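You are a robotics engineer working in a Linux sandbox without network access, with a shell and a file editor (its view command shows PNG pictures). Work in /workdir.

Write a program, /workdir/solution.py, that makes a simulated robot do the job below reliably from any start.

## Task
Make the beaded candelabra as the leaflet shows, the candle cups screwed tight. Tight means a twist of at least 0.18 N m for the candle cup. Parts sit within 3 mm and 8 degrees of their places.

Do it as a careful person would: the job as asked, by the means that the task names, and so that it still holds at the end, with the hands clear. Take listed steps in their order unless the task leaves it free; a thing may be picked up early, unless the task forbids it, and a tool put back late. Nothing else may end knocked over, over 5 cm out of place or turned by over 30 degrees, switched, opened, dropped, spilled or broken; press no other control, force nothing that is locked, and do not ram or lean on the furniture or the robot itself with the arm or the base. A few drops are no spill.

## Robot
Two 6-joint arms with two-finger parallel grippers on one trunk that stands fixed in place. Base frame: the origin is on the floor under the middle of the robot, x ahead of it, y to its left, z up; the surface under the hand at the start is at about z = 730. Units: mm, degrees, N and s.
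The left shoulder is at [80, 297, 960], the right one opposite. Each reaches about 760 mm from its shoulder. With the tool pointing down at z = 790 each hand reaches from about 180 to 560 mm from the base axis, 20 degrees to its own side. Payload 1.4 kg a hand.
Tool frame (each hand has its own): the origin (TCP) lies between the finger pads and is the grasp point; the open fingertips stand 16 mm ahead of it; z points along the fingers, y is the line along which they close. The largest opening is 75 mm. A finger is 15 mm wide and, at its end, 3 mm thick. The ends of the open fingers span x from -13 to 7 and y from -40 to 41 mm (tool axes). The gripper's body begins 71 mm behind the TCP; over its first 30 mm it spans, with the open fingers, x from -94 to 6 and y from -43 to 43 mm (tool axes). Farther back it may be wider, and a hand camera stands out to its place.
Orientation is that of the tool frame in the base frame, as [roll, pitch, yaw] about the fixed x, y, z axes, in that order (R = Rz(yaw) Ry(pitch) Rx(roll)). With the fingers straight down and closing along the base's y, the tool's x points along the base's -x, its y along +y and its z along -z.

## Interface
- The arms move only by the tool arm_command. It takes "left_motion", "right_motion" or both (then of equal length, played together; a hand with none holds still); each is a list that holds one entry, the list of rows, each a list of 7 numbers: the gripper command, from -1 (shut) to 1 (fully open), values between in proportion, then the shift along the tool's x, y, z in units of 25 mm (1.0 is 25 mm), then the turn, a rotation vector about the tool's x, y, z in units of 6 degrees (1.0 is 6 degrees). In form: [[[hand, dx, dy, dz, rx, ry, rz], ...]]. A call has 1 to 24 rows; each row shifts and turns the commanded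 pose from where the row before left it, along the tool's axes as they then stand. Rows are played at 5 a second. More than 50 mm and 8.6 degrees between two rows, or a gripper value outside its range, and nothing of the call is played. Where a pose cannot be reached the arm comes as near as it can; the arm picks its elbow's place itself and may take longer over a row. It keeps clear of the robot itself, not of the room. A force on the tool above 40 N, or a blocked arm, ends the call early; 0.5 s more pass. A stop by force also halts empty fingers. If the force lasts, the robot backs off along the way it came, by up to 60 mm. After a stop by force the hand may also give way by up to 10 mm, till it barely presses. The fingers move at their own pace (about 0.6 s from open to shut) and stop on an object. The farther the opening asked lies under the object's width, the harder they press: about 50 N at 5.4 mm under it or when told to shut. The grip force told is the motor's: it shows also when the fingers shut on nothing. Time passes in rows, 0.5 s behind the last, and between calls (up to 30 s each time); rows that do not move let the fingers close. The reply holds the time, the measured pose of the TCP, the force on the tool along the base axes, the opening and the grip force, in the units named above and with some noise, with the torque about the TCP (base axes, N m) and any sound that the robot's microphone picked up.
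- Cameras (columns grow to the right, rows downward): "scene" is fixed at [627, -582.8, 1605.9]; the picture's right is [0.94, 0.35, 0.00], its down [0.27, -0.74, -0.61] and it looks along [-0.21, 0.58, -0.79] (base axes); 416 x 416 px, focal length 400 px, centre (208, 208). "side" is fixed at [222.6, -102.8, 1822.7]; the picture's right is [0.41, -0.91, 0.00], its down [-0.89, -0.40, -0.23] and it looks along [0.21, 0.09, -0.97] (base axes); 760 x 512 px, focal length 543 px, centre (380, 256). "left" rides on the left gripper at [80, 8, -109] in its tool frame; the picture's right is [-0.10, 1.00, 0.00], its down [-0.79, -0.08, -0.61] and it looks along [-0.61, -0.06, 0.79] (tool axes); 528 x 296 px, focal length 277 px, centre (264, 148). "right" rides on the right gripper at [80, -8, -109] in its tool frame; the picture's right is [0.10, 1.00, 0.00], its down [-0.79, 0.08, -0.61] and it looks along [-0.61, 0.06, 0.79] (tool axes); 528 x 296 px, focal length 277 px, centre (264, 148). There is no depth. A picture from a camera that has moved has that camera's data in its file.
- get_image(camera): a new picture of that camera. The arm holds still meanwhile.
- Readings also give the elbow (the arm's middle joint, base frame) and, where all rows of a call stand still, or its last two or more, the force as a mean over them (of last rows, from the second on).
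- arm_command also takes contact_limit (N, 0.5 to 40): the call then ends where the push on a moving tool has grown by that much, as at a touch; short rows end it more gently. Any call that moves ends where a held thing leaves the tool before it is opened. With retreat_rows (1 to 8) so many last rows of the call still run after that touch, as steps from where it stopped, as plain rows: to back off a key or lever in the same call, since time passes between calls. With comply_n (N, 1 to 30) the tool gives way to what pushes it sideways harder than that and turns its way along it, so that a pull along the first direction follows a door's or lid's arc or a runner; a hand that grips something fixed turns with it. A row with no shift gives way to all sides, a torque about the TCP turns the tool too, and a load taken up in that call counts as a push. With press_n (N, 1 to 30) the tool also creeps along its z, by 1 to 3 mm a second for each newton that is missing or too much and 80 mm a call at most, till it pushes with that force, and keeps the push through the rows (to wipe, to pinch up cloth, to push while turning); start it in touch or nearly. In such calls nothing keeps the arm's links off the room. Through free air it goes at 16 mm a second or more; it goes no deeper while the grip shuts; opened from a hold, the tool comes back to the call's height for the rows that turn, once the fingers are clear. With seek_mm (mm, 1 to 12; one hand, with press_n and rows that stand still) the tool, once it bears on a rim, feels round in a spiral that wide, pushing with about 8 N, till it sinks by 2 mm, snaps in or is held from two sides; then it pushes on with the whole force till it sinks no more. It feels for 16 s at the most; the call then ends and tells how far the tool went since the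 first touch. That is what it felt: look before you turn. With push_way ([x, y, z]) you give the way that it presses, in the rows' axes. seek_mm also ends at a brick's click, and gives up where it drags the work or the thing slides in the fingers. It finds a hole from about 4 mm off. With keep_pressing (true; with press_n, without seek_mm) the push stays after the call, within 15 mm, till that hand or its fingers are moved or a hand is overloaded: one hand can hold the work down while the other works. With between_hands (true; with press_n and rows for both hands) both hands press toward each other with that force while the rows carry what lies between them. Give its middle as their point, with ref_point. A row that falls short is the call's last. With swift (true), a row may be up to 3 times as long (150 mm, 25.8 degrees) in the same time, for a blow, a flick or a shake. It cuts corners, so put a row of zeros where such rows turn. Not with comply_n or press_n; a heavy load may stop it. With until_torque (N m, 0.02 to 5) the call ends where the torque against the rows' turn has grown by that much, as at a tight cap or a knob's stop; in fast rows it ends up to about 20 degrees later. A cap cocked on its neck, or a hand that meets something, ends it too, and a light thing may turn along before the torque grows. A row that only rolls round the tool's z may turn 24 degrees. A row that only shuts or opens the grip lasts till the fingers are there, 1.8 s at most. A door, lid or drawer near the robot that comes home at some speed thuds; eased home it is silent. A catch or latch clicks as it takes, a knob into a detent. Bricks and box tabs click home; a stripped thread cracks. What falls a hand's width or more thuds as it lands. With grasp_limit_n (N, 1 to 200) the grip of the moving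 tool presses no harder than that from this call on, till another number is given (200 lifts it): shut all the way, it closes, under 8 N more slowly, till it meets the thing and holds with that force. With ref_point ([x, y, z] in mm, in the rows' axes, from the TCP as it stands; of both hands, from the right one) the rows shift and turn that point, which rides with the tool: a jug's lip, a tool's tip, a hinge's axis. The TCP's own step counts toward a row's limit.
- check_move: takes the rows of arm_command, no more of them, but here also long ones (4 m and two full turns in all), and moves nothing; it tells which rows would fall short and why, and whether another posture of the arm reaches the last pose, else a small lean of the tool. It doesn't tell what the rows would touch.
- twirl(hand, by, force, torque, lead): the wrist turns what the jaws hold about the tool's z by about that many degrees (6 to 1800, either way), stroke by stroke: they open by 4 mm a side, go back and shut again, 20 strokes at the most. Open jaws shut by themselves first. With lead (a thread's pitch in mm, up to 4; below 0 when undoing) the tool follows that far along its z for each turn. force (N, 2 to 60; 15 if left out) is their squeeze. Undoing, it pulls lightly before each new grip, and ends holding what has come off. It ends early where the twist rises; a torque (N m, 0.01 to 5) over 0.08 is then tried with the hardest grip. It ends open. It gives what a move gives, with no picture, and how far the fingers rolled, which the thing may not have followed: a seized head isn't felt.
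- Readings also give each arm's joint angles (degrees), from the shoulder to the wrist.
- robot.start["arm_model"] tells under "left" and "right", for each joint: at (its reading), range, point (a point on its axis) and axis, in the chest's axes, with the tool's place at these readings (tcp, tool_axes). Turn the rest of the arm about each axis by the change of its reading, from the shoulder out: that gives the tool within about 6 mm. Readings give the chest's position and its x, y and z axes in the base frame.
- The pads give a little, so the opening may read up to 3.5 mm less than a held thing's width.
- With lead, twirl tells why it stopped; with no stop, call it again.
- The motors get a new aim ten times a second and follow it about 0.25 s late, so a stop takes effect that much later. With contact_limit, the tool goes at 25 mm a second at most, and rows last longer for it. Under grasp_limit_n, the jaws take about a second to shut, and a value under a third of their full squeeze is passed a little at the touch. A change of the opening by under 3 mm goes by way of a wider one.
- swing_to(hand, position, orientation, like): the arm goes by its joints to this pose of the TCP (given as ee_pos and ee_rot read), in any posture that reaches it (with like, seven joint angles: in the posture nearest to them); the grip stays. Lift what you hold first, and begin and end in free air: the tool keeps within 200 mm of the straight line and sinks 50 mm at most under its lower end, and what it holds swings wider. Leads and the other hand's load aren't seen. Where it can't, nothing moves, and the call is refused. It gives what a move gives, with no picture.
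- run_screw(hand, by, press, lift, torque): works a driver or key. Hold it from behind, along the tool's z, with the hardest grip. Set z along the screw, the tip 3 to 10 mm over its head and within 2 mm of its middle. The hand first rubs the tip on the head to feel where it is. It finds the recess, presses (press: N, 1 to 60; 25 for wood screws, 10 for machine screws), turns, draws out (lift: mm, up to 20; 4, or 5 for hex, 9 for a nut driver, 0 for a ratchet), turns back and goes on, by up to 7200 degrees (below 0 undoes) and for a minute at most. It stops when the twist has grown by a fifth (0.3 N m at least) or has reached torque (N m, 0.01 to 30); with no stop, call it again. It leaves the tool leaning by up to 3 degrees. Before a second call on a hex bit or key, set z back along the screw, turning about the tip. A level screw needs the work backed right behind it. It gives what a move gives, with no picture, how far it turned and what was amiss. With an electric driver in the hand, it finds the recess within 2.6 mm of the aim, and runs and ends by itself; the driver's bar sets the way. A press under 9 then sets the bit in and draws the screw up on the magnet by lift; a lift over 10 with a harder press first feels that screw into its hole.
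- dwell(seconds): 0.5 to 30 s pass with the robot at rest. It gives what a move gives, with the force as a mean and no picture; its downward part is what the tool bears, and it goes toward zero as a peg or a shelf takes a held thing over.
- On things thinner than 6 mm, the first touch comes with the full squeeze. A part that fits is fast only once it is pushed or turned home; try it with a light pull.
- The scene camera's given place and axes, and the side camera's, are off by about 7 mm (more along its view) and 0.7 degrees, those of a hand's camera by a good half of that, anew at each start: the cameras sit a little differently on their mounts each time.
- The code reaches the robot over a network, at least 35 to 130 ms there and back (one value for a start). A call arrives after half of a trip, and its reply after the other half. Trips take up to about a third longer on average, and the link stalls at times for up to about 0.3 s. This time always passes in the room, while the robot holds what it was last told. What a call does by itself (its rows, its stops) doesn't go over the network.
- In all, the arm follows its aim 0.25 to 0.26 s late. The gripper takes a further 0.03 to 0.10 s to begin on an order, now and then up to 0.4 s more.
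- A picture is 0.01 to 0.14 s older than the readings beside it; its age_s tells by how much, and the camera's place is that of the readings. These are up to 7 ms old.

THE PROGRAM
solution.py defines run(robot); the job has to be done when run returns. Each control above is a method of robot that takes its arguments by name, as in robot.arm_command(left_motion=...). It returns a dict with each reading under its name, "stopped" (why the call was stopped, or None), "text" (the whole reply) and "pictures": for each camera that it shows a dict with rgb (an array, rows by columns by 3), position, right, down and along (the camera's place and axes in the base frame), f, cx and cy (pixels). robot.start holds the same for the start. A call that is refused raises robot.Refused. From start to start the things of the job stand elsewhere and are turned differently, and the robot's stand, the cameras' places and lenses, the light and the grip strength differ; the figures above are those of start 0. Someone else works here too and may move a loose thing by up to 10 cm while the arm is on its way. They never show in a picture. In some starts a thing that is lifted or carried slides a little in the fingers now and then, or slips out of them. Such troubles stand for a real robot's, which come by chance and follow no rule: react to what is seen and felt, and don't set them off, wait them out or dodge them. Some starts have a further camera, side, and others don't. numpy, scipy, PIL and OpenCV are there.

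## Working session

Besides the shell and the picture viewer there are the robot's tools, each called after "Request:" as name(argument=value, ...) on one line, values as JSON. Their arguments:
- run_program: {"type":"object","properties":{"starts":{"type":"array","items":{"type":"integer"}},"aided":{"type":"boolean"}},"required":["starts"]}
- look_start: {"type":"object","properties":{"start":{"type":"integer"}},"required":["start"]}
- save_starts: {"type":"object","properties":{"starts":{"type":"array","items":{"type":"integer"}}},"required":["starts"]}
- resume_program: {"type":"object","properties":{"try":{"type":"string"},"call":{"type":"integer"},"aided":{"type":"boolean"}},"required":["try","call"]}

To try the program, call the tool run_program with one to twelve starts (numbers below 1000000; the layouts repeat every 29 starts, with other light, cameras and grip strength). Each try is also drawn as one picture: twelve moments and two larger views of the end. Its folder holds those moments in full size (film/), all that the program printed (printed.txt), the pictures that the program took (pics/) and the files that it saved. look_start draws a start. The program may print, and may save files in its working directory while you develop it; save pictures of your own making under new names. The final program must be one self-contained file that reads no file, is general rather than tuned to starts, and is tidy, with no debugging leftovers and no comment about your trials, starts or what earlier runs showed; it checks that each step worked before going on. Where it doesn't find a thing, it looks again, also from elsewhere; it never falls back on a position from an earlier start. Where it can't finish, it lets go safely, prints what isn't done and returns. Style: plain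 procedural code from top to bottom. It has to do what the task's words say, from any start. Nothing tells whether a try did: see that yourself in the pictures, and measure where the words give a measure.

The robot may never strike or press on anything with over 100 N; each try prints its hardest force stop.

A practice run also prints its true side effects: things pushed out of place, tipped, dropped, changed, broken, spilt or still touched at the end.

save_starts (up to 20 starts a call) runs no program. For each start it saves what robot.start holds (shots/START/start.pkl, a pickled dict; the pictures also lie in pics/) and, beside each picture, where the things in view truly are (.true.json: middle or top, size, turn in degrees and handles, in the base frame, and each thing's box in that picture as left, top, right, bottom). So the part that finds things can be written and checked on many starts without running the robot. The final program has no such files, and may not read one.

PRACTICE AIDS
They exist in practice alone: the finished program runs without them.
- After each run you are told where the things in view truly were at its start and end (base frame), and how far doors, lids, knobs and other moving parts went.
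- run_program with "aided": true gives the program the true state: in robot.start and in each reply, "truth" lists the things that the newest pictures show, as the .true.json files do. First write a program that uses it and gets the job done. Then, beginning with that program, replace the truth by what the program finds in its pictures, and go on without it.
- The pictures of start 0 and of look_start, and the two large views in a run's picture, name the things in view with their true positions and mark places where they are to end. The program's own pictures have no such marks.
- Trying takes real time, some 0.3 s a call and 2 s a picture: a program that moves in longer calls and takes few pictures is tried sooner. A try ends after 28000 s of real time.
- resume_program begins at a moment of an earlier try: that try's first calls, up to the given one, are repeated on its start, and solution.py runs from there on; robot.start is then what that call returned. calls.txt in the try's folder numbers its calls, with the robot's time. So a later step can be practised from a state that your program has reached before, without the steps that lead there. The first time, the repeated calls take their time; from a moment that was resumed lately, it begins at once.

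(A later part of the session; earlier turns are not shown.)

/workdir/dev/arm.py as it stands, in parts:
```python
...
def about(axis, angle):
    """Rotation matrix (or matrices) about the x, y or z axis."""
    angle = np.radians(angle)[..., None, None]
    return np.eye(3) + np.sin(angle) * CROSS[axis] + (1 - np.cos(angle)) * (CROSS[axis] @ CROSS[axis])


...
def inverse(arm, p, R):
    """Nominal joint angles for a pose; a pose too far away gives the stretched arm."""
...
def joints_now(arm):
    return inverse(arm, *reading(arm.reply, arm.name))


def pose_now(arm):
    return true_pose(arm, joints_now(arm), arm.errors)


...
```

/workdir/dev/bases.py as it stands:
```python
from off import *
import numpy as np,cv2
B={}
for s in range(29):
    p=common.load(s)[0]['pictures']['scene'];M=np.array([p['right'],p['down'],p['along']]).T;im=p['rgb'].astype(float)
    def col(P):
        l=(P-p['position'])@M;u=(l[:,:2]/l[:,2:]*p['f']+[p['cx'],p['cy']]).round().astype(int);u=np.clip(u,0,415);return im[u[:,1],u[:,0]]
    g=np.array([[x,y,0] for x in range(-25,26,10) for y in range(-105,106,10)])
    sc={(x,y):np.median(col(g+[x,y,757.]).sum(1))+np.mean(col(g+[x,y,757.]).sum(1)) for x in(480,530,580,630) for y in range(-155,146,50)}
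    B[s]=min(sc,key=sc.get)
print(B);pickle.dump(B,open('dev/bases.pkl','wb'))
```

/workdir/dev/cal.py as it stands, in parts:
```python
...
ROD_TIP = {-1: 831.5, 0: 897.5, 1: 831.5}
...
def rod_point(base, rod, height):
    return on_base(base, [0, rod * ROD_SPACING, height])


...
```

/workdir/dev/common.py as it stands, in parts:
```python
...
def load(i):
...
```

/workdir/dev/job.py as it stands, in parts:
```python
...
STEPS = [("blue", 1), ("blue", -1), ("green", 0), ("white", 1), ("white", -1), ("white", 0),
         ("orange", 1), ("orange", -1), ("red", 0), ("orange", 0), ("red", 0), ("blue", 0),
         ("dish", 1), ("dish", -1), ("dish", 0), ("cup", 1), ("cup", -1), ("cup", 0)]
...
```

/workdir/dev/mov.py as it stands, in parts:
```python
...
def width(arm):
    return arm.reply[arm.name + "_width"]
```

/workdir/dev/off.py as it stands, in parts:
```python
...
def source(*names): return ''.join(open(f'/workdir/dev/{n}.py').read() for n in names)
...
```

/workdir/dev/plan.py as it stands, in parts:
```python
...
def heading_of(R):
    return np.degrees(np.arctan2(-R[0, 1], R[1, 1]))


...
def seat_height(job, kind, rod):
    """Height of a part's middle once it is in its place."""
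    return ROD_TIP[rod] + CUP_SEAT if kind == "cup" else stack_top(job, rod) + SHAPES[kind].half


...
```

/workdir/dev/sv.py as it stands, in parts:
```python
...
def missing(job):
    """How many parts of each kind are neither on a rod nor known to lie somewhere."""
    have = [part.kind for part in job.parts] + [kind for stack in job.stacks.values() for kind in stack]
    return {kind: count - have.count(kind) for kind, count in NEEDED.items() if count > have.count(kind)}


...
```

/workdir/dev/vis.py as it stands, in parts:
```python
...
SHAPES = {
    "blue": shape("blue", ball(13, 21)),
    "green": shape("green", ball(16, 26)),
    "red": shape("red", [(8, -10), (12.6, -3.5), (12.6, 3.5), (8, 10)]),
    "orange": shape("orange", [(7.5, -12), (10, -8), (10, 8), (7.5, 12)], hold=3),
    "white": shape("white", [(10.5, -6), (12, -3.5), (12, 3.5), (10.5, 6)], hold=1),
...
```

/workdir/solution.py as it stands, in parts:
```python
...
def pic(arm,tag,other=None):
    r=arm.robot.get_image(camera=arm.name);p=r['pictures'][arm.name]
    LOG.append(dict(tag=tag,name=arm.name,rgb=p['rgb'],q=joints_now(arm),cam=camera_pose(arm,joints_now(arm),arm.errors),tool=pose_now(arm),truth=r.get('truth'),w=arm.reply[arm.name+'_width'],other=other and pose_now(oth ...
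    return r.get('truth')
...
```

```bash
cd /workdir; python3 - <<'E'
s=open('dev/bases.py').read()
s=s.replace("B[s]=min(sc,key=sc.get)","""def bad(b):
        n=0
        for x in common.load(s)[1]:
            d=abs(np.array(x['centre'][:2])-b);r=min(x['size'][:2])/2-2;on=x['foot_top_z'][0]>736
            if x['tilt']>5: continue
            n+=(on and (d>[136-r,300-r]).any())or(not on and (d<[136+r*.7,300+r*.7]).all())or(d<[37+r,114+r]).all()
        return n
    B[s]=min(sc,key=lambda b:sc[b]+1000*bad(b));print(s,[b for b in sc if not bad(b)],end=' ')""")
open('dev/bases.py','w').write(s)
E
python3 dev/bases.py; python3 dev/t4.py | awk 'NF>4'
```

```text
0 [(530, 45)] 1 [(530, -55)] 2 [(530, -55)] 3 [(530, -5), (530, 45)] 4 [(530, -55)] 5 [(530, -55)] 6 [(530, 45)] 7 [(530, -55)] 8 [(530, -55)] 9 [(530, 45)] 10 [(530, -5)] 11 [(530, 45)] 12 [(530, 45)] 13 [(530, 45)] 14 [(530, -55)] 15 [(530, 95)] 16 [(530, 45)] 17 [(580, -5)] 18 [(530, 45)] 19 [(530, 95)] 20 [(530, -55)] 21 [(580, -5)] 22 [(530, 95)] 23 [(530, -55), (530, -5)] 24 [(530, 45), (530, 95)] 25 [(530, 45)] 26 [(580, 145)] 27 [(530, -55), (530, -5)] 28 [(530, -5)] {0: (530, 45), 1: (530, -55), 2: (530, -55), 3: (530, -5), 4: (530, -55), 5: (530, -55), 6: (530, 45), 7: (530, -55), 8: (530, -55), 9: (530, 45), 10: (530, -5), 11: (530, 45), 12: (530, 45), 13: (530, 45), 14: (530, -55), 15: (530, 95), 16: (530, 45), 17: (580, -5), 18: (530, 45), 19: (530, 95), 20: (530, -55), 21: (580, -5), 22: (530, 95), 23: (530, -55), 24: (530, 45), 25: (530, 45), 26: (580, 145), 27: (530, -5), 28: (530, -5)}
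3 (530, -5) 7s NONE orange [array([ 264., -194.,  742.])] [shift red t56^2 8 [  82. -308.  740.]] dish38^0/6[ -14. -320.  735.]
6 (530, 45) 5s dish50^0/7[224. 253. 735.]
9 (530, 45) 6s cup43^0/7[  87. -112.  757.]
15 (530, 95) 6s green38^0/6[  59. -316.  746.] [shift cup t50^0 2 [ 196. -247.  748.]]
16 (530, 45) 5s [shift orange t53^11 9 [235. 257. 742.]] cup43^0/9[  46. -343.  748.]
17 (580, -5) 5s NONE cup [array([ 96., -36., 757.])]
19 (530, 95) 6s [shift cup t32^0 0 [ -39. -358.  748.]]
21 (580, -5) 4s green56^5/10[ 111. -317.  743.]
24 (530, 45) 5s cup43^0/9[ 192. -274.  748.]
```

```bash
cd /workdir; ls runs/009_start5/pics | head -12; python3 - <<'E'
import sys;sys.path.insert(0,'dev');import common
print({s:tuple(common.load(s)[0]['left_ee_pos'][:2])+tuple(common.load(s)[0]['right_ee_pos'][:2]) for s in (1,10,13,21,34,17)})
E
cat > dev/dbg.py <<'E'


# ======== development logging
import pickle,sys,time,traceback,copy
np.set_printoptions(precision=1,suppress=True,linewidth=220,sign=' ')
LOG=[];CALLS=[];FILE=open('out.txt','w');STATE=SimpleNamespace(t=0,job=None,n=0,truth=None)
NAME={'blue':'blue','gree':'green','red ':'red','oran':'orange','whit':'white','drip':'dish','cand':'cup'}
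def say(*a): print(f'{STATE.t:6.1f} #{STATE.n}',*a,file=FILE,flush=True)
class Spy:
    def __init__(s,robot): s.robot=robot;s.start=robot.start;s.Refused=robot.Refused
    def arm_command(s,**k):
        r=s.robot.arm_command(**k);STATE.t=r['time'];STATE.n+=1
        extra=[l for l in r['text'].split('\n') if not l.startswith(('left','right','time','chest','stopped'))]
        if extra: say('TEXT',extra)
        return r
    def get_image(s,**k):
        r=s.robot.get_image(**k);STATE.n+=1;STATE.truth=r.get('truth');STATE.pic=r['pictures'][k['camera']];return r
def true_of(kind,c):
    T=[x for x in STATE.truth or [] if NAME.get(x['name'][:4])==kind]
    x=min(T,key=lambda x:np.linalg.norm(x['centre']-c),default=None)
    return '' if x is None or np.linalg.norm(x['centre']-c)>40 else f"err {c-x['centre']} tilt {x['tilt']}"
def snap(job):
    if job is None or not hasattr(job,'parts'): return None
    return dict(base=job.base,leaflet=job.leaflet,stacks=copy.deepcopy(job.stacks),held=copy.deepcopy(job.held),parts=[(p.kind,p.centre.copy(),p.axis.copy()) for p in job.parts])
def wrap(name,after):
    f=globals()[name]
    def g(*a,**k):
        r=f(*a,**k);after(r,*a,**k);return r
    globals()[name]=g
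def caller(): 
    f=sys._getframe(1);o=[]
    while f: 
        if f.f_code.co_name not in('g','<lambda>','a_play','a_view','line','swing','<genexpr>','<listcomp>'): o.append(f.f_code.co_name)
        f=f.f_back
    return '<'.join(o[:2])
def a_play(r,arm,poses,**k):
    n=arm.name;CALLS.append(dict(who=caller(),name=n,aim=inverse(arm,*arm.aim),goal=inverse(arm,*poses[-1]) if poses else None,q=joints_now(arm),F=arm.reply[n+'_wrist_force'],M=arm.reply[n+'_moment'],w=width(arm),t=STATE.t,stop=r,k=k))
    if r: say('  stop',caller(),r[:95],'p',pose_now(arm)[0],'F',arm.reply[n+'_wrist_force'],'w',width(arm))
def a_view(v,arm):
    LOG.append(dict(who=caller(),name=arm.name,pic={k:(cv2.imencode('.png',x)[1] if k=='rgb' else x) for k,x in STATE.pic.items()},w=v.opening,errors=arm.errors,truth=STATE.truth,job=snap(STATE.job),t=STATE.t));v.index=len(LOG)-1
def a_cal(r,job,views):
    STATE.job=job;say('calibrated',r,snap(job) and (job.base,job.leaflet,missing(job),[(p.kind,round(float(p.score),2)) for p in job.parts[-3:]]));[say('  ',a.errors) for a in job.arms]
def a_plan(w,job,kind,*rod):
    say('PLAN',kind,rod,w and f'{w.arm.name} {w.part.centre} h{w.heading:.0f} t{w.tilt} lift {w.lift} cost {w.cost:.1f} onto {w.onto and round(w.onto.heading)}')
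def a_look(r,job,arm,part): say(f' look v{len(LOG)-1}',r and f'{r.score:.2f} moved {r.centre-part.centre} axis {r.axis} {true_of(r.kind,r.centre)}')
def a_take(r,job,way): say(' take',r and f'{r.centre} w {width(way.arm)}')
def a_held(r,view,held):
    p,R=view.tool;say(f' held v{view.index} {r:.2f}',held.centre,'lean',np.degrees((R@held.axis)[:2]),true_of(held.kind,p+R@held.centre))
def a_rod(r,job,view,rod,held):
    d=r[0]-rod_point(job.base,rod,ROD_TIP[rod]);say(f' rod {r[1]:.2f}',d,'hl',d@about(2,heading_of(view.tool[1])));STATE.tip=r[0]
def a_sink(r,arm,depth,force,pace=5):
    h=STATE.job.held;p,R=pose_now(arm)
    if h and hasattr(STATE,'tip'): say(f' sink {depth:.0f}',bool(r),'foot-tip',(p+R@(h.centre-SHAPES[h.kind].half*h.axis)-STATE.tip)@about(2,heading_of(R)),'F',arm.reply[arm.name+'_wrist_force'])
def a_turn(r,arm,place,headings,tilt,offset,**k):
    if k: p,R=pose_now(arm);say(f' stroke t{tilt} {headings[0]:.0f}..{headings[-1]:.0f} at {heading_of(R):.0f}',p+about(2,heading_of(R))@offset-place,'F',arm.reply[arm.name+'_wrist_force'],'M',arm.reply[arm.name+'_moment'],width(arm))
def a_seen(r,job,arm,kind,rod): say(f' seen v{len(LOG)-1}',r,true_of(kind,rod_point(job.base,rod,seat_height(job,kind,rod))))
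for n,f in dict(play=a_play,take_view=a_view,calibrate=a_cal,plan_direct=a_plan,plan_shift=a_plan,look_closely=a_look,take=a_take,see_held=a_held,see_rod=a_rod,sink=a_sink,turn_cup=a_turn,height_seen=a_seen,
    search=lambda r,job,near:say('SEARCHED',near,missing(job),[(p.kind,p.centre,p.axis,round(float(getattr(p,'score',0)),2)) for p in job.parts[-1:]]),
    plan_put=lambda r,job,arm,held:say('PUT',r and (r[0],round(heading_of(r[1])),r[1]@held.axis)),
    screw=lambda r,*a:say('SCREWED',r),fit_part=lambda r,job,kind,rod:say('== FIT',kind,rod,r,f'cpu {time.process_time():.0f}')).items(): wrap(n,f)
real_run=run
def run(robot):
    try: experiment(Spy(robot))
    except Exception: say(traceback.format_exc());print(traceback.format_exc()[-300:])
    finally: pickle.dump(dict(views=LOG,calls=CALLS,start={k:v for k,v in robot.start.items() if k!='truth'}),open('log.pkl','wb'));print('end',STATE.t,STATE.job and STATE.job.stacks)
def experiment(robot): real_run(robot)
E
cat > dev/build.sh <<'E'
cd /workdir/dev; cat arm.py mov.py vis.py cal.py plan.py sv.py job.py "$@" > ../solution.py; python3 -m py_compile ../solution.py && wc -l ../solution.py
E
cat > dev/x1.py <<'E'
def experiment(robot):
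    key=round(robot.start['left_ee_pos'][1])
    STEPS[:]={K1:[("blue",1),("white",1),("dish",-1)],K2:[("green",0),("red",0),("orange",1)]}[key]
    real_run(robot)
E
```

```text
000_left.json
000_left.png
000_right.json
000_right.png
000_scene.json
000_scene.png
000_side.json
000_side.png
004_left.json
004_left.png
007_left.json
007_left.png
{1: (304.4, 138.7, 351.0, -181.2), 10: (310.1, 123.3, 304.2, -137.7), 13: (274.5, 190.6, 268.0, -55.9), 21: (258.3, 87.5, 254.2, -469.8), 34: (301.7, 144.4, 350.7, -179.6), 17: (311.4, 119.9, 305.0, -135.9)}
```

```bash
cd /workdir; cat > dev/mk.py <<'E'
# usage: mk.py experiment.py  -> solution.py with logging; which(robot) gives the saved start nearest to this one
import sys,os;sys.path.insert(0,'/workdir/dev');import common
from off import source
K={s:[*common.load(s)[0]['left_ee_pos'],*common.load(s)[0]['right_ee_pos']] for s in range(40)}
extra=''.join(source(n) for n in sys.argv[1:])
if extra: extra+=f'\nKEYS={K}\ndef which(robot): return min(KEYS,key=lambda s:np.linalg.norm(np.array(KEYS[s])-[*robot.start["left_ee_pos"],*robot.start["right_ee_pos"]]))\n'
s=source('arm','mov','vis','cal','plan','sv','job')+extra
compile(s,'solution.py','exec');open('/workdir/solution.py','w').write(s);print(s.count('\n'),'lines')
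E
cat > dev/x1.py <<'E'
def experiment(robot):
    STEPS[:]={1:[("blue",1),("white",1),("dish",-1)],21:[("green",0),("red",0),("orange",1)]}[which(robot)]
    real_run(robot)
E
python3 dev/mk.py dbg x1
```

```text
1487 lines
```

Request:
run_program(starts=[1,21], aided=true)

```text
start 1: the program ran to its end; ended at 183 s after 166 calls; force stops 0; side effects: none; picture: runs/010_start1/film.png
truly, at the start (base frame, mm): blue round bead middle [382.0, 180.0, 743.0], turned -56.0 degrees; white disc bead middle [555.0, -276.0, 745.0], turned 34.0 degrees; orange barrel bead middle [369.0, -24.0, 742.0], turned 57.0 degrees; drip dish middle [499.0, 299.0, 735.0], turned 110.0 degrees; green large round bead middle [645.0, -96.0, 752.0], turned -10.0 degrees; white disc bead middle [578.0, 161.0, 745.0], turned 178.0 degrees; red lantern bead middle [359.0, -126.0, 740.0], turned 45.0 degrees; orange barrel bead middle [412.0, 54.0, 751.0], turned 31.0 degrees; red lantern bead middle [646.0, -10.0, 749.0], turned -72.0 degrees; blue round bead middle [457.0, -47.0, 749.0], turned -16.0 degrees; drip dish middle [666.0, 277.0, 735.0], turned 106.0 degrees; blue round bead middle [453.0, -259.0, 749.0], turned -12.0 degrees; white disc bead middle [348.0, 70.0, 736.0], turned 14.0 degrees; orange barrel bead middle [574.0, -416.0, 742.0], turned 100.0 degrees; drip dish middle [537.0, -206.0, 744.0], turned 90.0 degrees; candle cup middle [444.0, -160.0, 757.0], turned -178.0 degrees
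truly, at the end (base frame, mm): blue round bead middle [382.0, 180.0, 743.0], turned -56.0 degrees; white disc bead middle [555.0, -276.0, 745.0], turned 34.0 degrees; orange barrel bead middle [369.0, -24.0, 742.0], turned 57.0 degrees; drip dish middle [499.0, 299.0, 735.0], turned 110.0 degrees; green large round bead middle [645.0, -96.0, 752.0], turned -10.0 degrees; white disc bead middle [530.0, 23.0, 788.0], turned 163.0 degrees; red lantern bead middle [359.0, -126.0, 740.0], turned 45.0 degrees; orange barrel bead middle [413.0, 54.0, 751.0], turned 31.0 degrees; red lantern bead middle [646.0, -10.0, 749.0], turned -72.0 degrees; blue round bead middle [531.0, 23.0, 771.0], turned -5.0 degrees; drip dish middle [666.0, 277.0, 735.0], turned 106.0 degrees; blue round bead middle [453.0, -259.0, 749.0], turned -12.0 degrees; white disc bead middle [348.0, 70.0, 736.0], turned 14.0 degrees; orange barrel bead middle [574.0, -416.0, 742.0], turned 100.0 degrees; drip dish middle [530.0, -133.0, 766.0], turned 63.0 degrees; candle cup middle [444.0, -160.0, 757.0], turned -178.0 degrees
end 183.2 {-1: ['dish'], 0: [], 1: ['blue', 'white']}

start 21: the program ran to its end; ended at 162 s after 135 calls; force stops 0; side effects: none; picture: runs/010_start21/film.png
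truly, at the start (base frame, mm): blue round bead middle [687.0, -32.0, 749.0], turned 102.0 degrees; white disc bead middle [488.0, -359.0, 736.0], turned 170.0 degrees; orange barrel bead middle [580.0, 170.0, 751.0], turned 1.0 degrees; drip dish middle [474.0, 236.0, 744.0], turned 126.0 degrees; green large round bead middle [691.0, -322.0, 743.0], turned -154.0 degrees; white disc bead middle [668.0, 24.0, 745.0], turned -31.0 degrees; red lantern bead middle [397.0, -13.0, 740.0], turned 165.0 degrees; orange barrel bead middle [421.0, 327.0, 742.0], turned -119.0 degrees; red lantern bead middle [352.0, -172.0, 740.0], turned 35.0 degrees; blue round bead middle [474.0, 163.0, 749.0], turned 52.0 degrees; drip dish middle [677.0, 367.0, 735.0], turned 151.0 degrees; blue round bead middle [548.0, -364.0, 740.0], turned 13.0 degrees; white disc bead middle [498.0, 337.0, 736.0], turned -159.0 degrees; orange barrel bead middle [534.0, -273.0, 751.0], turned 91.0 degrees; drip dish middle [546.0, -225.0, 744.0], turned -4.0 degrees; candle cup middle [484.0, -138.0, 757.0], turned 111.0 degrees
truly, at the end (base frame, mm): blue round bead middle [687.0, -32.0, 749.0], turned 102.0 degrees; white disc bead middle [488.0, -359.0, 736.0], turned 170.0 degrees; orange barrel bead middle [580.0, 170.0, 751.0], turned 1.0 degrees; drip dish middle [474.0, 236.0, 744.0], turned 126.0 degrees; green large round bead middle [647.0, 45.0, 755.0], turned -59.0 degrees; white disc bead middle [669.0, 24.0, 745.0], turned -31.0 degrees; red lantern bead middle [397.0, -13.0, 740.0], turned 165.0 degrees; orange barrel bead middle [580.0, 73.0, 773.0], turned -147.0 degrees; red lantern bead middle [580.0, -4.0, 771.0], turned 39.0 degrees; blue round bead middle [474.0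, 163.0, 749.0], turned 52.0 degrees; drip dish middle [677.0, 367.0, 735.0], turned 151.0 degrees; blue round bead middle [548.0, -364.0, 740.0], turned 13.0 degrees; white disc bead middle [498.0, 337.0, 736.0], turned -159.0 degrees; orange barrel bead middle [534.0, -273.0, 751.0], turned 91.0 degrees; drip dish middle [546.0, -225.0, 744.0], turned -4.0 degrees; candle cup middle [484.0, -138.0, 757.0], turned 111.0 degrees
end 161.5 {-1: [], 0: ['green', 'red'], 1: ['orange']}
```

```bash
cd /workdir; cut -c1-220 runs/010_start1/out.txt runs/010_start21/out.txt
```

```text
  57.8 #56 calibrated True (array([531.1, -56.1,   0.1]), array([ 159., -165.,  252.]), {}, [('orange', 0.91), ('white', 0.91), ('white', 0.81)])
  57.8 #56    [-0.4  0.4  0.4  1.7 -0.4  4.7 -0.  -0.4 -0.   0.1 -0.8 -0.2  0.1  0.2 -0.  -0.5 -0.1  0.7  0.1  0.5  3.  -2.6 -9.6 -0.1 -0.1 -0.2]
  57.8 #56    [ 0.3  0.4  0.8  0.4 -1.   3.4  0.   0.4  0.4 -0.  -1.1  0.2  0.1 -0.  -0.2 -0.5  0.1  0.5  0.   0.4  0.1 -1.1  0.8 -0.3 -0.3  0.1]
  57.8 #56 PLAN blue (1,) left [457.1 -48.2 749.4] h-41 t32 lift 0 cost 1.5 onto -31
  68.3 #58  look v26 1.10 moved [-1.1  1.  -0.2] axis [ 0.  0.  1.] err [-1.1 -0.2  0.2] tilt 0
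  73.6 #62  take [ 2.1 -0.   8.4] w 25.8
  77.2 #66  held v27 1.03 [ 3.3  0.1  8.9] lean [-0.5  0.2] err [-2.7 -2.4 -0.8] tilt 1
  77.2 #66  rod 0.64 [-2.7 -2.2 -1.4] hl [-1.3 -3.2 -1.4]
  80.7 #69   stop sink<thread stopped in row 6 (left hand): the force on the tool changed by as much as was asked; the comman p [ 527.9   20.7  849.6] F [-0.6, 1.1, 0.1] w 25.8
  80.7 #69  sink 15 True foot-tip [ 1.3  0.7 -0.4] F [-0.6, 1.1, 0.1]
  81.7 #71  held v28 1.05 [ 3.4  0.1  8.7] lean [-0.5  0.3] err [-1.8 -1.1 -0.2] tilt 1
  81.7 #71  rod 0.65 [-1.9 -1.  -0.9] hl [-1.2 -1.8 -0.9]
  86.5 #76   stop sink<thread stopped in row 5 (left hand): the force on the tool changed by as much as was asked; the comman p [ 529.5   21.5  849.9] F [-2.1, 1.7, -0.4] w 25.8
  86.5 #76  sink 12 True foot-tip [ 2.1  0.8 -0.4] F [-2.1, 1.7, -0.4]
  87.5 #78  held v29 1.04 [ 3.5  0.1  8.6] lean [-0.7  0.3] err [-1.8 -1.1  0.8] tilt 1
  87.5 #78  rod 0.65 [-1.2 -0.4 -0.5] hl [-0.9 -0.9 -0.5]
  92.7 #83  sink 12 False foot-tip [-0.5 -0.  -8. ] F [-0.2, -0.8, -0.4]
  95.9 #84  sink 62 False foot-tip [ -1.2  -0.4 -71.4] F [-3.0, 2.7, 2.8]
  98.2 #87  seen v30 -0.05556178580116011 err [ 0.9 -1.1 -0.5] tilt 0
  98.2 #87 == FIT blue 1 True cpu 9
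  98.2 #87 PLAN white (1,) left [ 578.6  160.2  745. ] h-15 t32 lift 0 cost -1.1 onto -31
 102.2 #90  look v31 0.65 moved [-3.6 -1.9 -0. ] axis [ 0.  0.  1.] err [-3.  -2.6 -0. ] tilt 0
 107.5 #94  take [ 3.1 -0.  13.1] w 24.3
 111.2 #98  held v32 0.90 [  3.2   0.3  13.4] lean [-0.4  0.1] err [-2.9  0.9  0.5] tilt 0
 111.2 #98  rod 0.63 [-1.1 -0.2 -1.1] hl [-0.9 -0.7 -1.1]
 115.6 #102   stop sink<thread stopped in row 7 (left hand): the force on the tool changed by as much as was asked; the comman p [ 524.5   24.1  849.3] F [-1.9, 1.3, 0.7] w 24.3
 115.6 #102  sink 14 True foot-tip [-1.4 -0.4 -0.1] F [-1.9, 1.3, 0.7]
 116.6 #104  held v33 0.92 [  3.1   0.3  13.4] lean [-0.  0.] err [-2.9 -1.1  0.8] tilt 0
 116.6 #104  rod 0.64 [-1.8 -1.3 -0.5] hl [-0.9 -2.1 -0.5]
 121.7 #109   stop sink<thread stopped in row 6 (left hand): the force on the tool changed by as much as was asked; the comman p [ 527.2   22.5  849.7] F [0.7, -0.7, 1.5] w 24.3
 121.7 #109  sink 12 True foot-tip [ 1.9  0.9 -0.4] F [0.7, -0.7, 1.5]
 122.6 #111  held v34 0.92 [  3.1   0.2  13.5] lean [ 0.3  0.1] err [-3.1 -1.3  1.1] tilt 0
 122.6 #111  rod 0.64 [-1.6 -1.1 -0.3] hl [-0.8 -1.7 -0.3]
 126.9 #115   stop sink<thread stopped in row 6 (left hand): the force on the tool changed by as much as was asked; the comman p [ 523.8   23.6  848.4] F [-1.5, 1.3, 0.2] w 24.3
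 126.9 #115  sink 14 True foot-tip [-1.7 -0.3 -1.9] F [-1.5, 1.3, 0.2]
 127.8 #117  held v35 0.94 [  3.1   0.2  13.5] lean [ 0.2  0.2] err [-2.4 -0.9  1. ] tilt 0
 127.8 #117  rod 0.63 [-1.5 -0.9 -0.2] hl [-0.9 -1.5 -0.2]
 132.7 #122   stop sink<thread stopped in row 5 (left hand): the force on the tool changed by as much as was asked; the comman p [ 528.9   20.3  850.8] F [1.2, -0.3, -0.3] w 24.3
 132.7 #122  sink 12 True foot-tip [ 4.5 -0.8  0.3] F [1.2, -0.3, -0.3]
 133.7 #124  held v36 0.94 [  3.    0.2  13.6] lean [ 0.4  0.2] err [-3.2 -1.7  0.7] tilt 0
 133.7 #124  rod 0.64 [-2.4 -2.1 -0.2] hl [-1.1 -3.  -0.2]
 137.6 #127  sink 15 False foot-tip [-2.7 -0.1 -6.2] F [0.8, -0.6, 1.5]
 140.0 #128  sink 43 False foot-tip [ -2.9  -0.1 -50.6] F [0.6, -0.1, 3.0]
 142.3 #131  seen v37 -0.12397986034250152 err [ 0.9 -1.1 -1. ] tilt 0
 142.3 #131 == FIT white 1 True cpu 10
 142.3 #131 PLAN dish (-1,) right [ 536.2 -207.5  743.6] h47 t38 lift 0 cost -0.1 onto 19
 148.8 #134  look v38 1.09 moved [-0.5  1.  -0.5] axis [ 0.  0.  1.] err [-1.3 -0.6 -0.9] tilt 0
 154.6 #138  take [  1.5   0.   15.2] w 42.6
 158.3 #142  held v39 0.98 [ 0.4 -0.8 14.9] lean [ 2.   0.7] err [-0.9 -0.9 -1.3] tilt 0
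 158.3 #142  rod 0.57 [-2.1  1.3 -1.8] hl [-1.6  2.  -1.8]
 163.0 #147   stop sink<thread stopped in row 4 (right hand): the force on the tool changed by as much as was asked; the comma p [ 520.9 -133.9  847.5] F [-0.3, -1.2, 0.7] w 42.6
 163.0 #147  sink 12 True foot-tip [ 0.6  0.8  0.9] F [-0.3, -1.2, 0.7]
 164.0 #149  held v40 1.08 [ 0.2 -0.2 15. ] lean [ 2.7  1.1] err [-1.5  0.3  0.1] tilt 0
 164.0 #149  rod 0.57 [-2.2  1.7 -0.3] hl [-1.5  2.4 -0.3]
 168.9 #154   stop sink<thread stopped in row 5 (right hand): the force on the tool changed by as much as was asked; the comma p [ 524.7 -133.3  848.2] F [-1.1, -0.7, 1.1] w 42.6
 168.9 #154  sink 12 True foot-tip [ 4.4  0.2  0. ] F [-1.1, -0.7, 1.1]
 169.8 #156  held v41 1.11 [ 0.2 -0.1 15.3] lean [ 2.7  1. ] err [-0.6 -0.2  0.2] tilt 0
 169.8 #156  rod 0.56 [-1.5  1.  -0.4] hl [-1.1  1.4 -0.4]
 175.2 #161  sink 12 False foot-tip [ -1.8  -1.2 -10.8] F [-0.2, -0.3, -0.8]
 178.2 #162  sink 60 False foot-tip [ -1.7  -0.5 -70.3] F [-0.2, 0.1, 0.9]
 180.5 #165  seen v42 0.5201454757685724 err [ 1.2 -1.1 -1. ] tilt 0
 180.5 #165 == FIT dish -1 True cpu 12
  56.7 #56 calibrated True (array([580.4,  -3.5,   0.2]), array([ 168., -189.,  228.]), {}, [('white', 0.9), ('orange', 0.86), ('white', 0.76)])
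  56.7 #56    [ 0.2  0.6  0.5 -3.2 -1.4 -1.   0.1 -0.9 -0.6  0.1 -0.4  0.1  0.   0.   0.  -0.3  0.1  0.4  0.3  0.3 -6.5 -0.7 -2.6  0.1  0.  -0.3]
  56.7 #56    [ 0.1  0.6  0.3 -0.4  0.8 -1.1 -0.1  0.9  0.7 -0.2 -0.4  0.2  0.   0.1  0.  -0.2  0.1  0.4  0.2  0.2 -5.9 -2.2  0.1 -0.2  0.1  0.5]
  56.7 #56 PLAN green (0,) right [ 690.8 -321.9  741.9] h48 t56 lift 5 cost 12.6 onto 30
  66.2 #58  look v26 0.89 moved [-0.5  0.1 -0.5] axis [ 0.  0.  1.] err [-0.7  0.1 -1.6] tilt 0
  71.3 #62  take [ 6.4 -0.  16.6] w 27.3
  75.2 #65  held v27 1.09 [ 6.6 -0.5 17.3] lean [ 1.1  0.4] err [-2.8 -0.2 -2.2] tilt 1
  75.2 #65  rod 0.57 [-0.5  1.  -1.8] hl [ 0.   1.1 -1.8]
  79.5 #69  sink 14 False foot-tip [ 6.1  0.4 -0.8] F [-3.8, -3.7, 3.5]
  80.5 #71  held v28 1.07 [ 6.4 -0.4 17.8] lean [ 2.   1.1] err [-3.3  1.7 -1.3] tilt 1
  80.5 #71  rod 0.61 [-1.6  2.7 -0.7] hl [-0.1  3.2 -0.7]
  85.6 #76  sink 12 False foot-tip [ 7.   0.2 -1.9] F [-2.4, -1.3, 3.9]
  86.6 #78  held v29 1.10 [ 6.2 -0.4 18.2] lean [ 1.9  1.2] err [-2.7  2.2 -1.1] tilt 2
  86.6 #78  rod 0.63 [-1.5  2.6 -2.4] hl [-0.   3.  -2.4]
  91.7 #83  sink 12 False foot-tip [ 3.9 -1.4  0.4] F [-2.0, -2.5, 6.5]
  92.7 #85  held v30 1.07 [ 6.1 -0.3 18.6] lean [ 1.8  1.2] err [-2.4  2.6 -1.7] tilt 2
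  92.7 #85  rod 0.64 [-1.7  2.6  1.8] hl [-0.2  3.2  1.8]
  97.8 #90  sink 12 False foot-tip [ 8.1 -0.1 -4.2] F [-0.4, 0.0, 2.6]
 104.4 #92  sink 132 False foot-tip [  14.6    0.9 -132.2] F [2.3, 0.4, 0.5]
 106.7 #95  seen v31 None 
 106.7 #95 == FIT green 0 True cpu 9
 106.7 #95 PLAN red (0,) right [ 352.5 -171.2  740.1] h24 t38 lift 0 cost 0.5 onto 30
 110.5 #98  look v32 0.73 moved [-0.8 -1.   0.4] axis [ 0.  0.  1.] err [-0.3 -0.2  0.6] tilt 0
 115.7 #102  take [ 2.5  0.   8.3] w 26.2
 120.4 #106  held v33 0.82 [ 1.9 -0.4  7.9] lean [ 0.3 -0.1] err [-1.2  3.3 -1.5] tilt 0
 120.4 #106  rod 0.53 [-2.2  1.8 -2.2] hl [-1.1  2.6 -2.2]
 125.1 #110  sink 14 False foot-tip [ -0.7   0.4 -11.5] F [1.5, 1.5, 0.2]
 129.0 #111  sink 82 False foot-tip [ -0.2   0.3 -91.6] F [-3.2, -2.4, -0.4]
 131.3 #114  seen v34 None err [  0.4   0.5  25. ] tilt 0
 131.3 #114 == FIT red 0 True cpu 10
 131.3 #114 PLAN orange (1,) left [ 420.4  328.5  742.1] h5 t32 lift 0 cost -2.3 onto -23
 138.5 #118  look v35 0.84 moved [-0.1  0.1  0.3] axis [ 0.  0.  1.] err [-0.7  1.5  0.3] tilt 0
 143.7 #122  take [ 3.7  0.   9.3] w 20.2
 147.3 #125  held v36 0.81 [ 3.2  0.   8.9] lean [ 0.1  0. ] err [-0.1 -0.2 -2.2] tilt 0
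 147.3 #125  rod 0.52 [-1.  -0.8 -2. ] hl [-0.6 -1.2 -2. ]
 152.6 #130  sink 12 False foot-tip [ 0.3 -0.6 -8.7] F [0.2, -0.8, 1.8]
 155.9 #131  sink 62 False foot-tip [  0.6   0.8 -70.4] F [2.4, -0.9, 5.0]
 158.3 #134  seen v37 -2.421858742258337 err [ 0.2  1.5 -1. ] tilt 0
 158.3 #134 == FIT orange 1 True cpu 10
```

```bash
cd /workdir; ls; ls dev runs; wc -l dev/*.py; cat dev/mk.py; cat dev/arm.py dev/mov.py
```

```text
dev
pics
runs
shots
solution.py
start0
dev:
arm.py
bases.pkl
bases.py
build.sh
cal.py
cal0.py
cal1.py
cal2.py
cal3.py
cal4.py
cal_old.py
colstat.py
common.py
crops.py
dbg.py
e1.py
e2.py
e3.py
far.py
fing.py
geo.py
geo2.py
job.py
kin.py
known.py
lib0.py
mk.py
mov.py
mx.py
off.py
plan.py
pnp0.py
reach.py
refit.py
rep.py
sheet.py
show.py
sv.py
t1.py
t2.py
t3.py
t4.py
v1.py
v2.py
v3.py
v4.py
v5.py
v6.py
vis.py
vis0.py
vis_old.py
x1.py
xlib.py

runs:
003_start3
004_start0
005_start31
005_start9
006_start10
006_start13
006_start17
006_start22
006_start34
006_start9
007_start10
007_start34
007_start9
008_start10
008_start34
009_start1
009_start11
009_start15
009_start16
009_start18
009_start21
009_start27
009_start3
009_start31
009_start36
009_start5
009_start6
010_start1
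010_start21
   140 dev/arm.py
    18 dev/bases.py
   300 dev/cal.py
    53 dev/cal0.py
    22 dev/cal1.py
    48 dev/cal2.py
    66 dev/cal3.py
    16 dev/cal4.py
   217 dev/cal_old.py
    38 dev/colstat.py
    10 dev/common.py
    20 dev/crops.py
    66 dev/dbg.py
    44 dev/e1.py
    43 dev/e2.py
    10 dev/e3.py
     9 dev/far.py
    15 dev/fing.py
    29 dev/geo.py
    36 dev/geo2.py
   240 dev/job.py
    27 dev/kin.py
     1 dev/known.py
    71 dev/lib0.py
     8 dev/mk.py
    56 dev/mov.py
    11 dev/mx.py
    22 dev/off.py
   260 dev/plan.py
    19 dev/pnp0.py
    34 dev/reach.py
    15 dev/refit.py
    18 dev/rep.py
     6 dev/sheet.py
    11 dev/show.py
   124 dev/sv.py
    16 dev/t1.py
    16 dev/t2.py
    26 dev/t3.py
    24 dev/t4.py
     5 dev/v1.py
    19 dev/v2.py
    34 dev/v3.py
    15 dev/v4.py
    20 dev/v5.py
    22 dev/v6.py
   295 dev/vis.py
    66 dev/vis0.py
   283 dev/vis_old.py
     3 dev/x1.py
    27 dev/xlib.py
  2994 total
# usage: mk.py experiment.py  -> solution.py with logging; which(robot) gives the saved start nearest to this one
import sys,os;sys.path.insert(0,'/workdir/dev');import common
from off import source
K={s:[*common.load(s)[0]['left_ee_pos'],*common.load(s)[0]['right_ee_pos']] for s in range(40)}
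extra=''.join(source(n) for n in sys.argv[1:])
if extra: extra+=f'\nKEYS={K}\ndef which(robot): return min(KEYS,key=lambda s:np.linalg.norm(np.array(KEYS[s])-[*robot.start["left_ee_pos"],*robot.start["right_ee_pos"]]))\n'
s=source('arm','mov','vis','cal','plan','sv','job')+extra
compile(s,'solution.py','exec');open('/workdir/solution.py','w').write(s);print(s.count('\n'),'lines')
import itertools
from types import SimpleNamespace

import cv2
import numpy as np
from scipy.optimize import least_squares
from scipy.spatial.transform import Rotation

UP = np.array([0.0, 0.0, 1.0])
CROSS = np.array([np.cross(np.eye(3), axis) for axis in np.eye(3)])

# ---------------------------------------------------------------- arm model

FLANGE = np.array([[0.0, 0, 1], [0, 1, 0], [-1, 0, 0]])
WRIST_TO_TCP = np.array([44.0, 0, 166.3])
# Expected size of each error of an arm: joint zeros, place and lean of its foot,
# joint gains, sag, and the place and turn of its camera.
SPREAD = np.array([0.7, 0.7, 0.8, 4, 2.5, 3] + [1.5] * 3 + [0.5] * 2 + [0.4] * 6 + [0.8] * 3 + [4] * 3 + [0.4] * 3)
USUAL = np.array([0, 0.3, 0.3] + [0] * 7 + [-0.55] + [0] * 4 + [-0.2, 0] + [0.2, 0.05, 0.38] + [0] * 6)
LIMITS = np.array([(-100, 100), (-20, 110), (20, 170), (-80, 84), (-80, 80), (-114, 114)])


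def turn(vector):
    """Rotation matrix (or matrices) of a rotation vector in degrees."""
    return Rotation.from_rotvec(vector, degrees=True).as_matrix()


def about(axis, angle):
    """Rotation matrix (or matrices) about the x, y or z axis."""
    angle = np.radians(angle)[..., None, None]
    return np.eye(3) + np.sin(angle) * CROSS[axis] + (1 - np.cos(angle)) * (CROSS[axis] @ CROSS[axis])


def angle_of(R):
    return Rotation.from_matrix(R).as_rotvec(degrees=True)


def attitude(heading, tilt):
    """Tool axes with level jaws, the fingers leaning from straight down toward heading."""
    return about(2, heading) @ about(1, -tilt) @ np.diag([-1.0, 1, -1])


def forward(arm, q):
    """Nominal pose of the TCP for joint angles q (one set or many)."""
    q = np.moveaxis(q, -1, 0)
    R = about(2, q[0])
    p = arm.shoulder + R @ [20, 0, 0]
    for angle, link in ((q[1], [0, 0, 264]), (q[2] - 90, [245, 0, 60]), (q[3], [74, 0, 0])):
        R = R @ about(1, angle)
        p = p + R @ link
    R = R @ about(2, q[4]) @ about(0, q[5]) @ FLANGE
    return p + R @ WRIST_TO_TCP, R


def inverse(arm, p, R):
    """Nominal joint angles for a pose; a pose too far away gives the stretched arm."""
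    w = p - arm.shoulder - R @ WRIST_TO_TCP
    swing = np.arctan2(w[1], w[0])
    M = about(2, -np.degrees(swing)) @ R
    yaw, pitch = np.arcsin(M[1, 2]), np.arctan2(-M[2, 2], M[0, 2])
    N = (about(1, np.degrees(pitch)) @ about(2, np.degrees(yaw))).T @ M
    u, v = np.hypot(w[0], w[1]) - 20 - 74 * np.cos(pitch), w[2] + 74 * np.sin(pitch)
    upper, fore = 264, np.hypot(245, 60)
    bend = np.arccos(np.clip((u * u + v * v - upper ** 2 - fore ** 2) / (2 * upper * fore), -1, 1))
    lift = np.arctan2(u, v) - np.arctan2(fore * np.sin(bend), upper + fore * np.cos(bend))
    elbow = bend + np.arctan2(60, 245)
    return np.degrees([swing, lift, elbow, pitch - lift - elbow + np.pi / 2, yaw, np.arctan2(N[1, 0], -N[2, 0])])


def true_joints(q, errors):
    level = np.radians(np.cumsum(q[..., 1:4], -1) - [0, 90, 90])
    hand = np.cos(level[..., 2])
    fore = np.cos(level[..., 1] - 0.24) + 0.3 * hand
    q = q + errors[:6] + errors[11:17] * (q - [0, 25, 85, 50, 0, 0]) / 50
    q[..., 1:4] += errors[17:20] * np.stack([np.sin(level[..., 0]) + 0.7 * fore - 1, fore - 1, hand - 0.3], -1)
    return q


def true_pose(arm, q, errors):
    """Where the tool truly is when its joints read q."""
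    lean = turn([errors[9], errors[10], 0])
    p, R = forward(arm, true_joints(q, errors))
    middle = forward(arm, true_joints(arm.middle, errors))[0]
    return (p - middle) @ lean.T + forward(arm, arm.middle)[0] + errors[6:9], lean @ R


def camera_pose(arm, q, errors):
    p, R = true_pose(arm, q, errors)
    return p + R @ (arm.mount[0] + errors[20:23]), R @ arm.mount[1] @ turn(errors[23:26])


def within_limits(q, margin=0):
    return bool(np.all(np.abs(q - LIMITS.mean(1)) < np.ptp(LIMITS, axis=1) / 2 - margin))


def joints_for(arm, p, R, margin=0):
    """Joint readings at which the tool truly has this pose, or None if it is out of reach."""
    q = inverse(arm, p, R)
    if not within_limits(q, -3):
        return None
    for _ in range(8):
        reached = true_pose(arm, q, arm.errors)
        if np.linalg.norm(reached[0] - p) < 0.1 and np.abs(reached[1] - R).max() < 0.001:
            return q if within_limits(q, margin) and within_limits(true_joints(q, arm.errors), margin) else None
        goal = forward(arm, q)
        q = inverse(arm, goal[0] + p - reached[0], R @ reached[1].T @ goal[1])
    return None


def reading(reply, name):
    return (np.array(reply[name + "_ee_pos"]),
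            Rotation.from_euler("xyz", reply[name + "_ee_rot"], degrees=True).as_matrix())


def given_camera(picture):
    axes = np.array([picture["right"], picture["down"], picture["along"]]).T
    return np.array(picture["position"]), Rotation.from_matrix(axes).as_matrix()


def make_arm(robot, name):
    side = 1 if name == "left" else -1
    p, R = reading(robot.start, name)
    place, axes = given_camera(robot.start["pictures"][name])
    arm = SimpleNamespace(robot=robot, name=name, side=side, shoulder=np.array([60.0, 300 * side, 960]),
                          mount=(R.T @ (place - p), R.T @ axes), errors=USUAL,
                          aim=(p, R), grip=1.0, reply=robot.start)
    arm.middle = inverse(arm, np.array([420.0, 280 * side, 850]), attitude(0, 0))
    return arm


def joints_now(arm):
    return inverse(arm, *reading(arm.reply, arm.name))


def pose_now(arm):
    return true_pose(arm, joints_now(arm), arm.errors)


def pose_aimed(arm):
    return true_pose(arm, inverse(arm, *arm.aim), arm.errors)


# ---------------------------------------------------------------- moving

def play(arm, poses, **options):
    """Send the hand through nominal poses, one a row. Tells why it stopped early, else None."""
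    for first in range(0, len(poses), 24):
        path = [arm.aim] + poses[first:first + 24]
        rows = [[float(value) for value in (arm.grip, *R0.T @ (p1 - p0) / 25, *angle_of(R0.T @ R1) / 6)]
                for (p0, R0), (p1, R1) in zip(path, path[1:])]
        arm.reply = arm.robot.arm_command(**{arm.name + "_motion": [rows]}, **options)
        stop = arm.reply["stopped"] or ("out of reach" if "out of reach" in arm.reply["text"] else None)
        arm.aim = path[-1]
        if stop:
            arm.aim = reading(arm.reply, arm.name)
            if "on the row's line" in stop:
                arm.aim = nearest_on(path, arm.aim)
            return stop
    return None


def nearest_on(path, pose):
    """The pose along a path of poses that lies nearest to the given one."""
    steps = [(p0 + (p1 - p0) * s, R0 @ turn(angle_of(R0.T @ R1) * s))
             for (p0, R0), (p1, R1) in zip(path, path[1:]) for s in np.linspace(0, 1, 21)]
    return min(steps, key=lambda step: np.sum((step[0] - pose[0]) ** 2) + 1e4 * np.sum((step[1] - pose[1]) ** 2))


def swing(arm, q, pace=40, **options):
    """Move by the joints to the readings q."""
    start = inverse(arm, *arm.aim)
    for count in itertools.count(1):
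        p, R = forward(arm, np.linspace(start, q, count + 1))
        spins = angle_of(np.swapaxes(R[:-1], 1, 2) @ R[1:])
        if np.linalg.norm(np.diff(p, axis=0), axis=1).max() < pace and np.linalg.norm(spins, axis=1).max() < 8:
            return play(arm, list(zip(p[1:], R[1:])), **options)


def line(arm, p, R=None, pace=20, rest=0, **options):
    """Move the TCP in a straight line to a true pose."""
    p0, R0 = pose_aimed(arm)
    spin = np.zeros(3) if R is None else angle_of(R @ R0.T)
    count = int(max(np.linalg.norm(p - p0) / pace, np.linalg.norm(spin) / 7)) + 1
    path = [joints_for(arm, p0 + (p - p0) * s, turn(spin * s) @ R0) for s in np.arange(1, count + 1) / count]
    if any(q is None for q in path):
        return "out of reach"
    return play(arm, [forward(arm, q) for q in path + path[-1:] * rest], **options)


def set_grip(arm, opening, rows=1, **options):
    arm.grip = np.clip(opening / 37.5 - 1, -1, 1)
    return play(arm, [arm.aim] * rows, **options)


def width(arm):
    return arm.reply[arm.name + "_width"]
```

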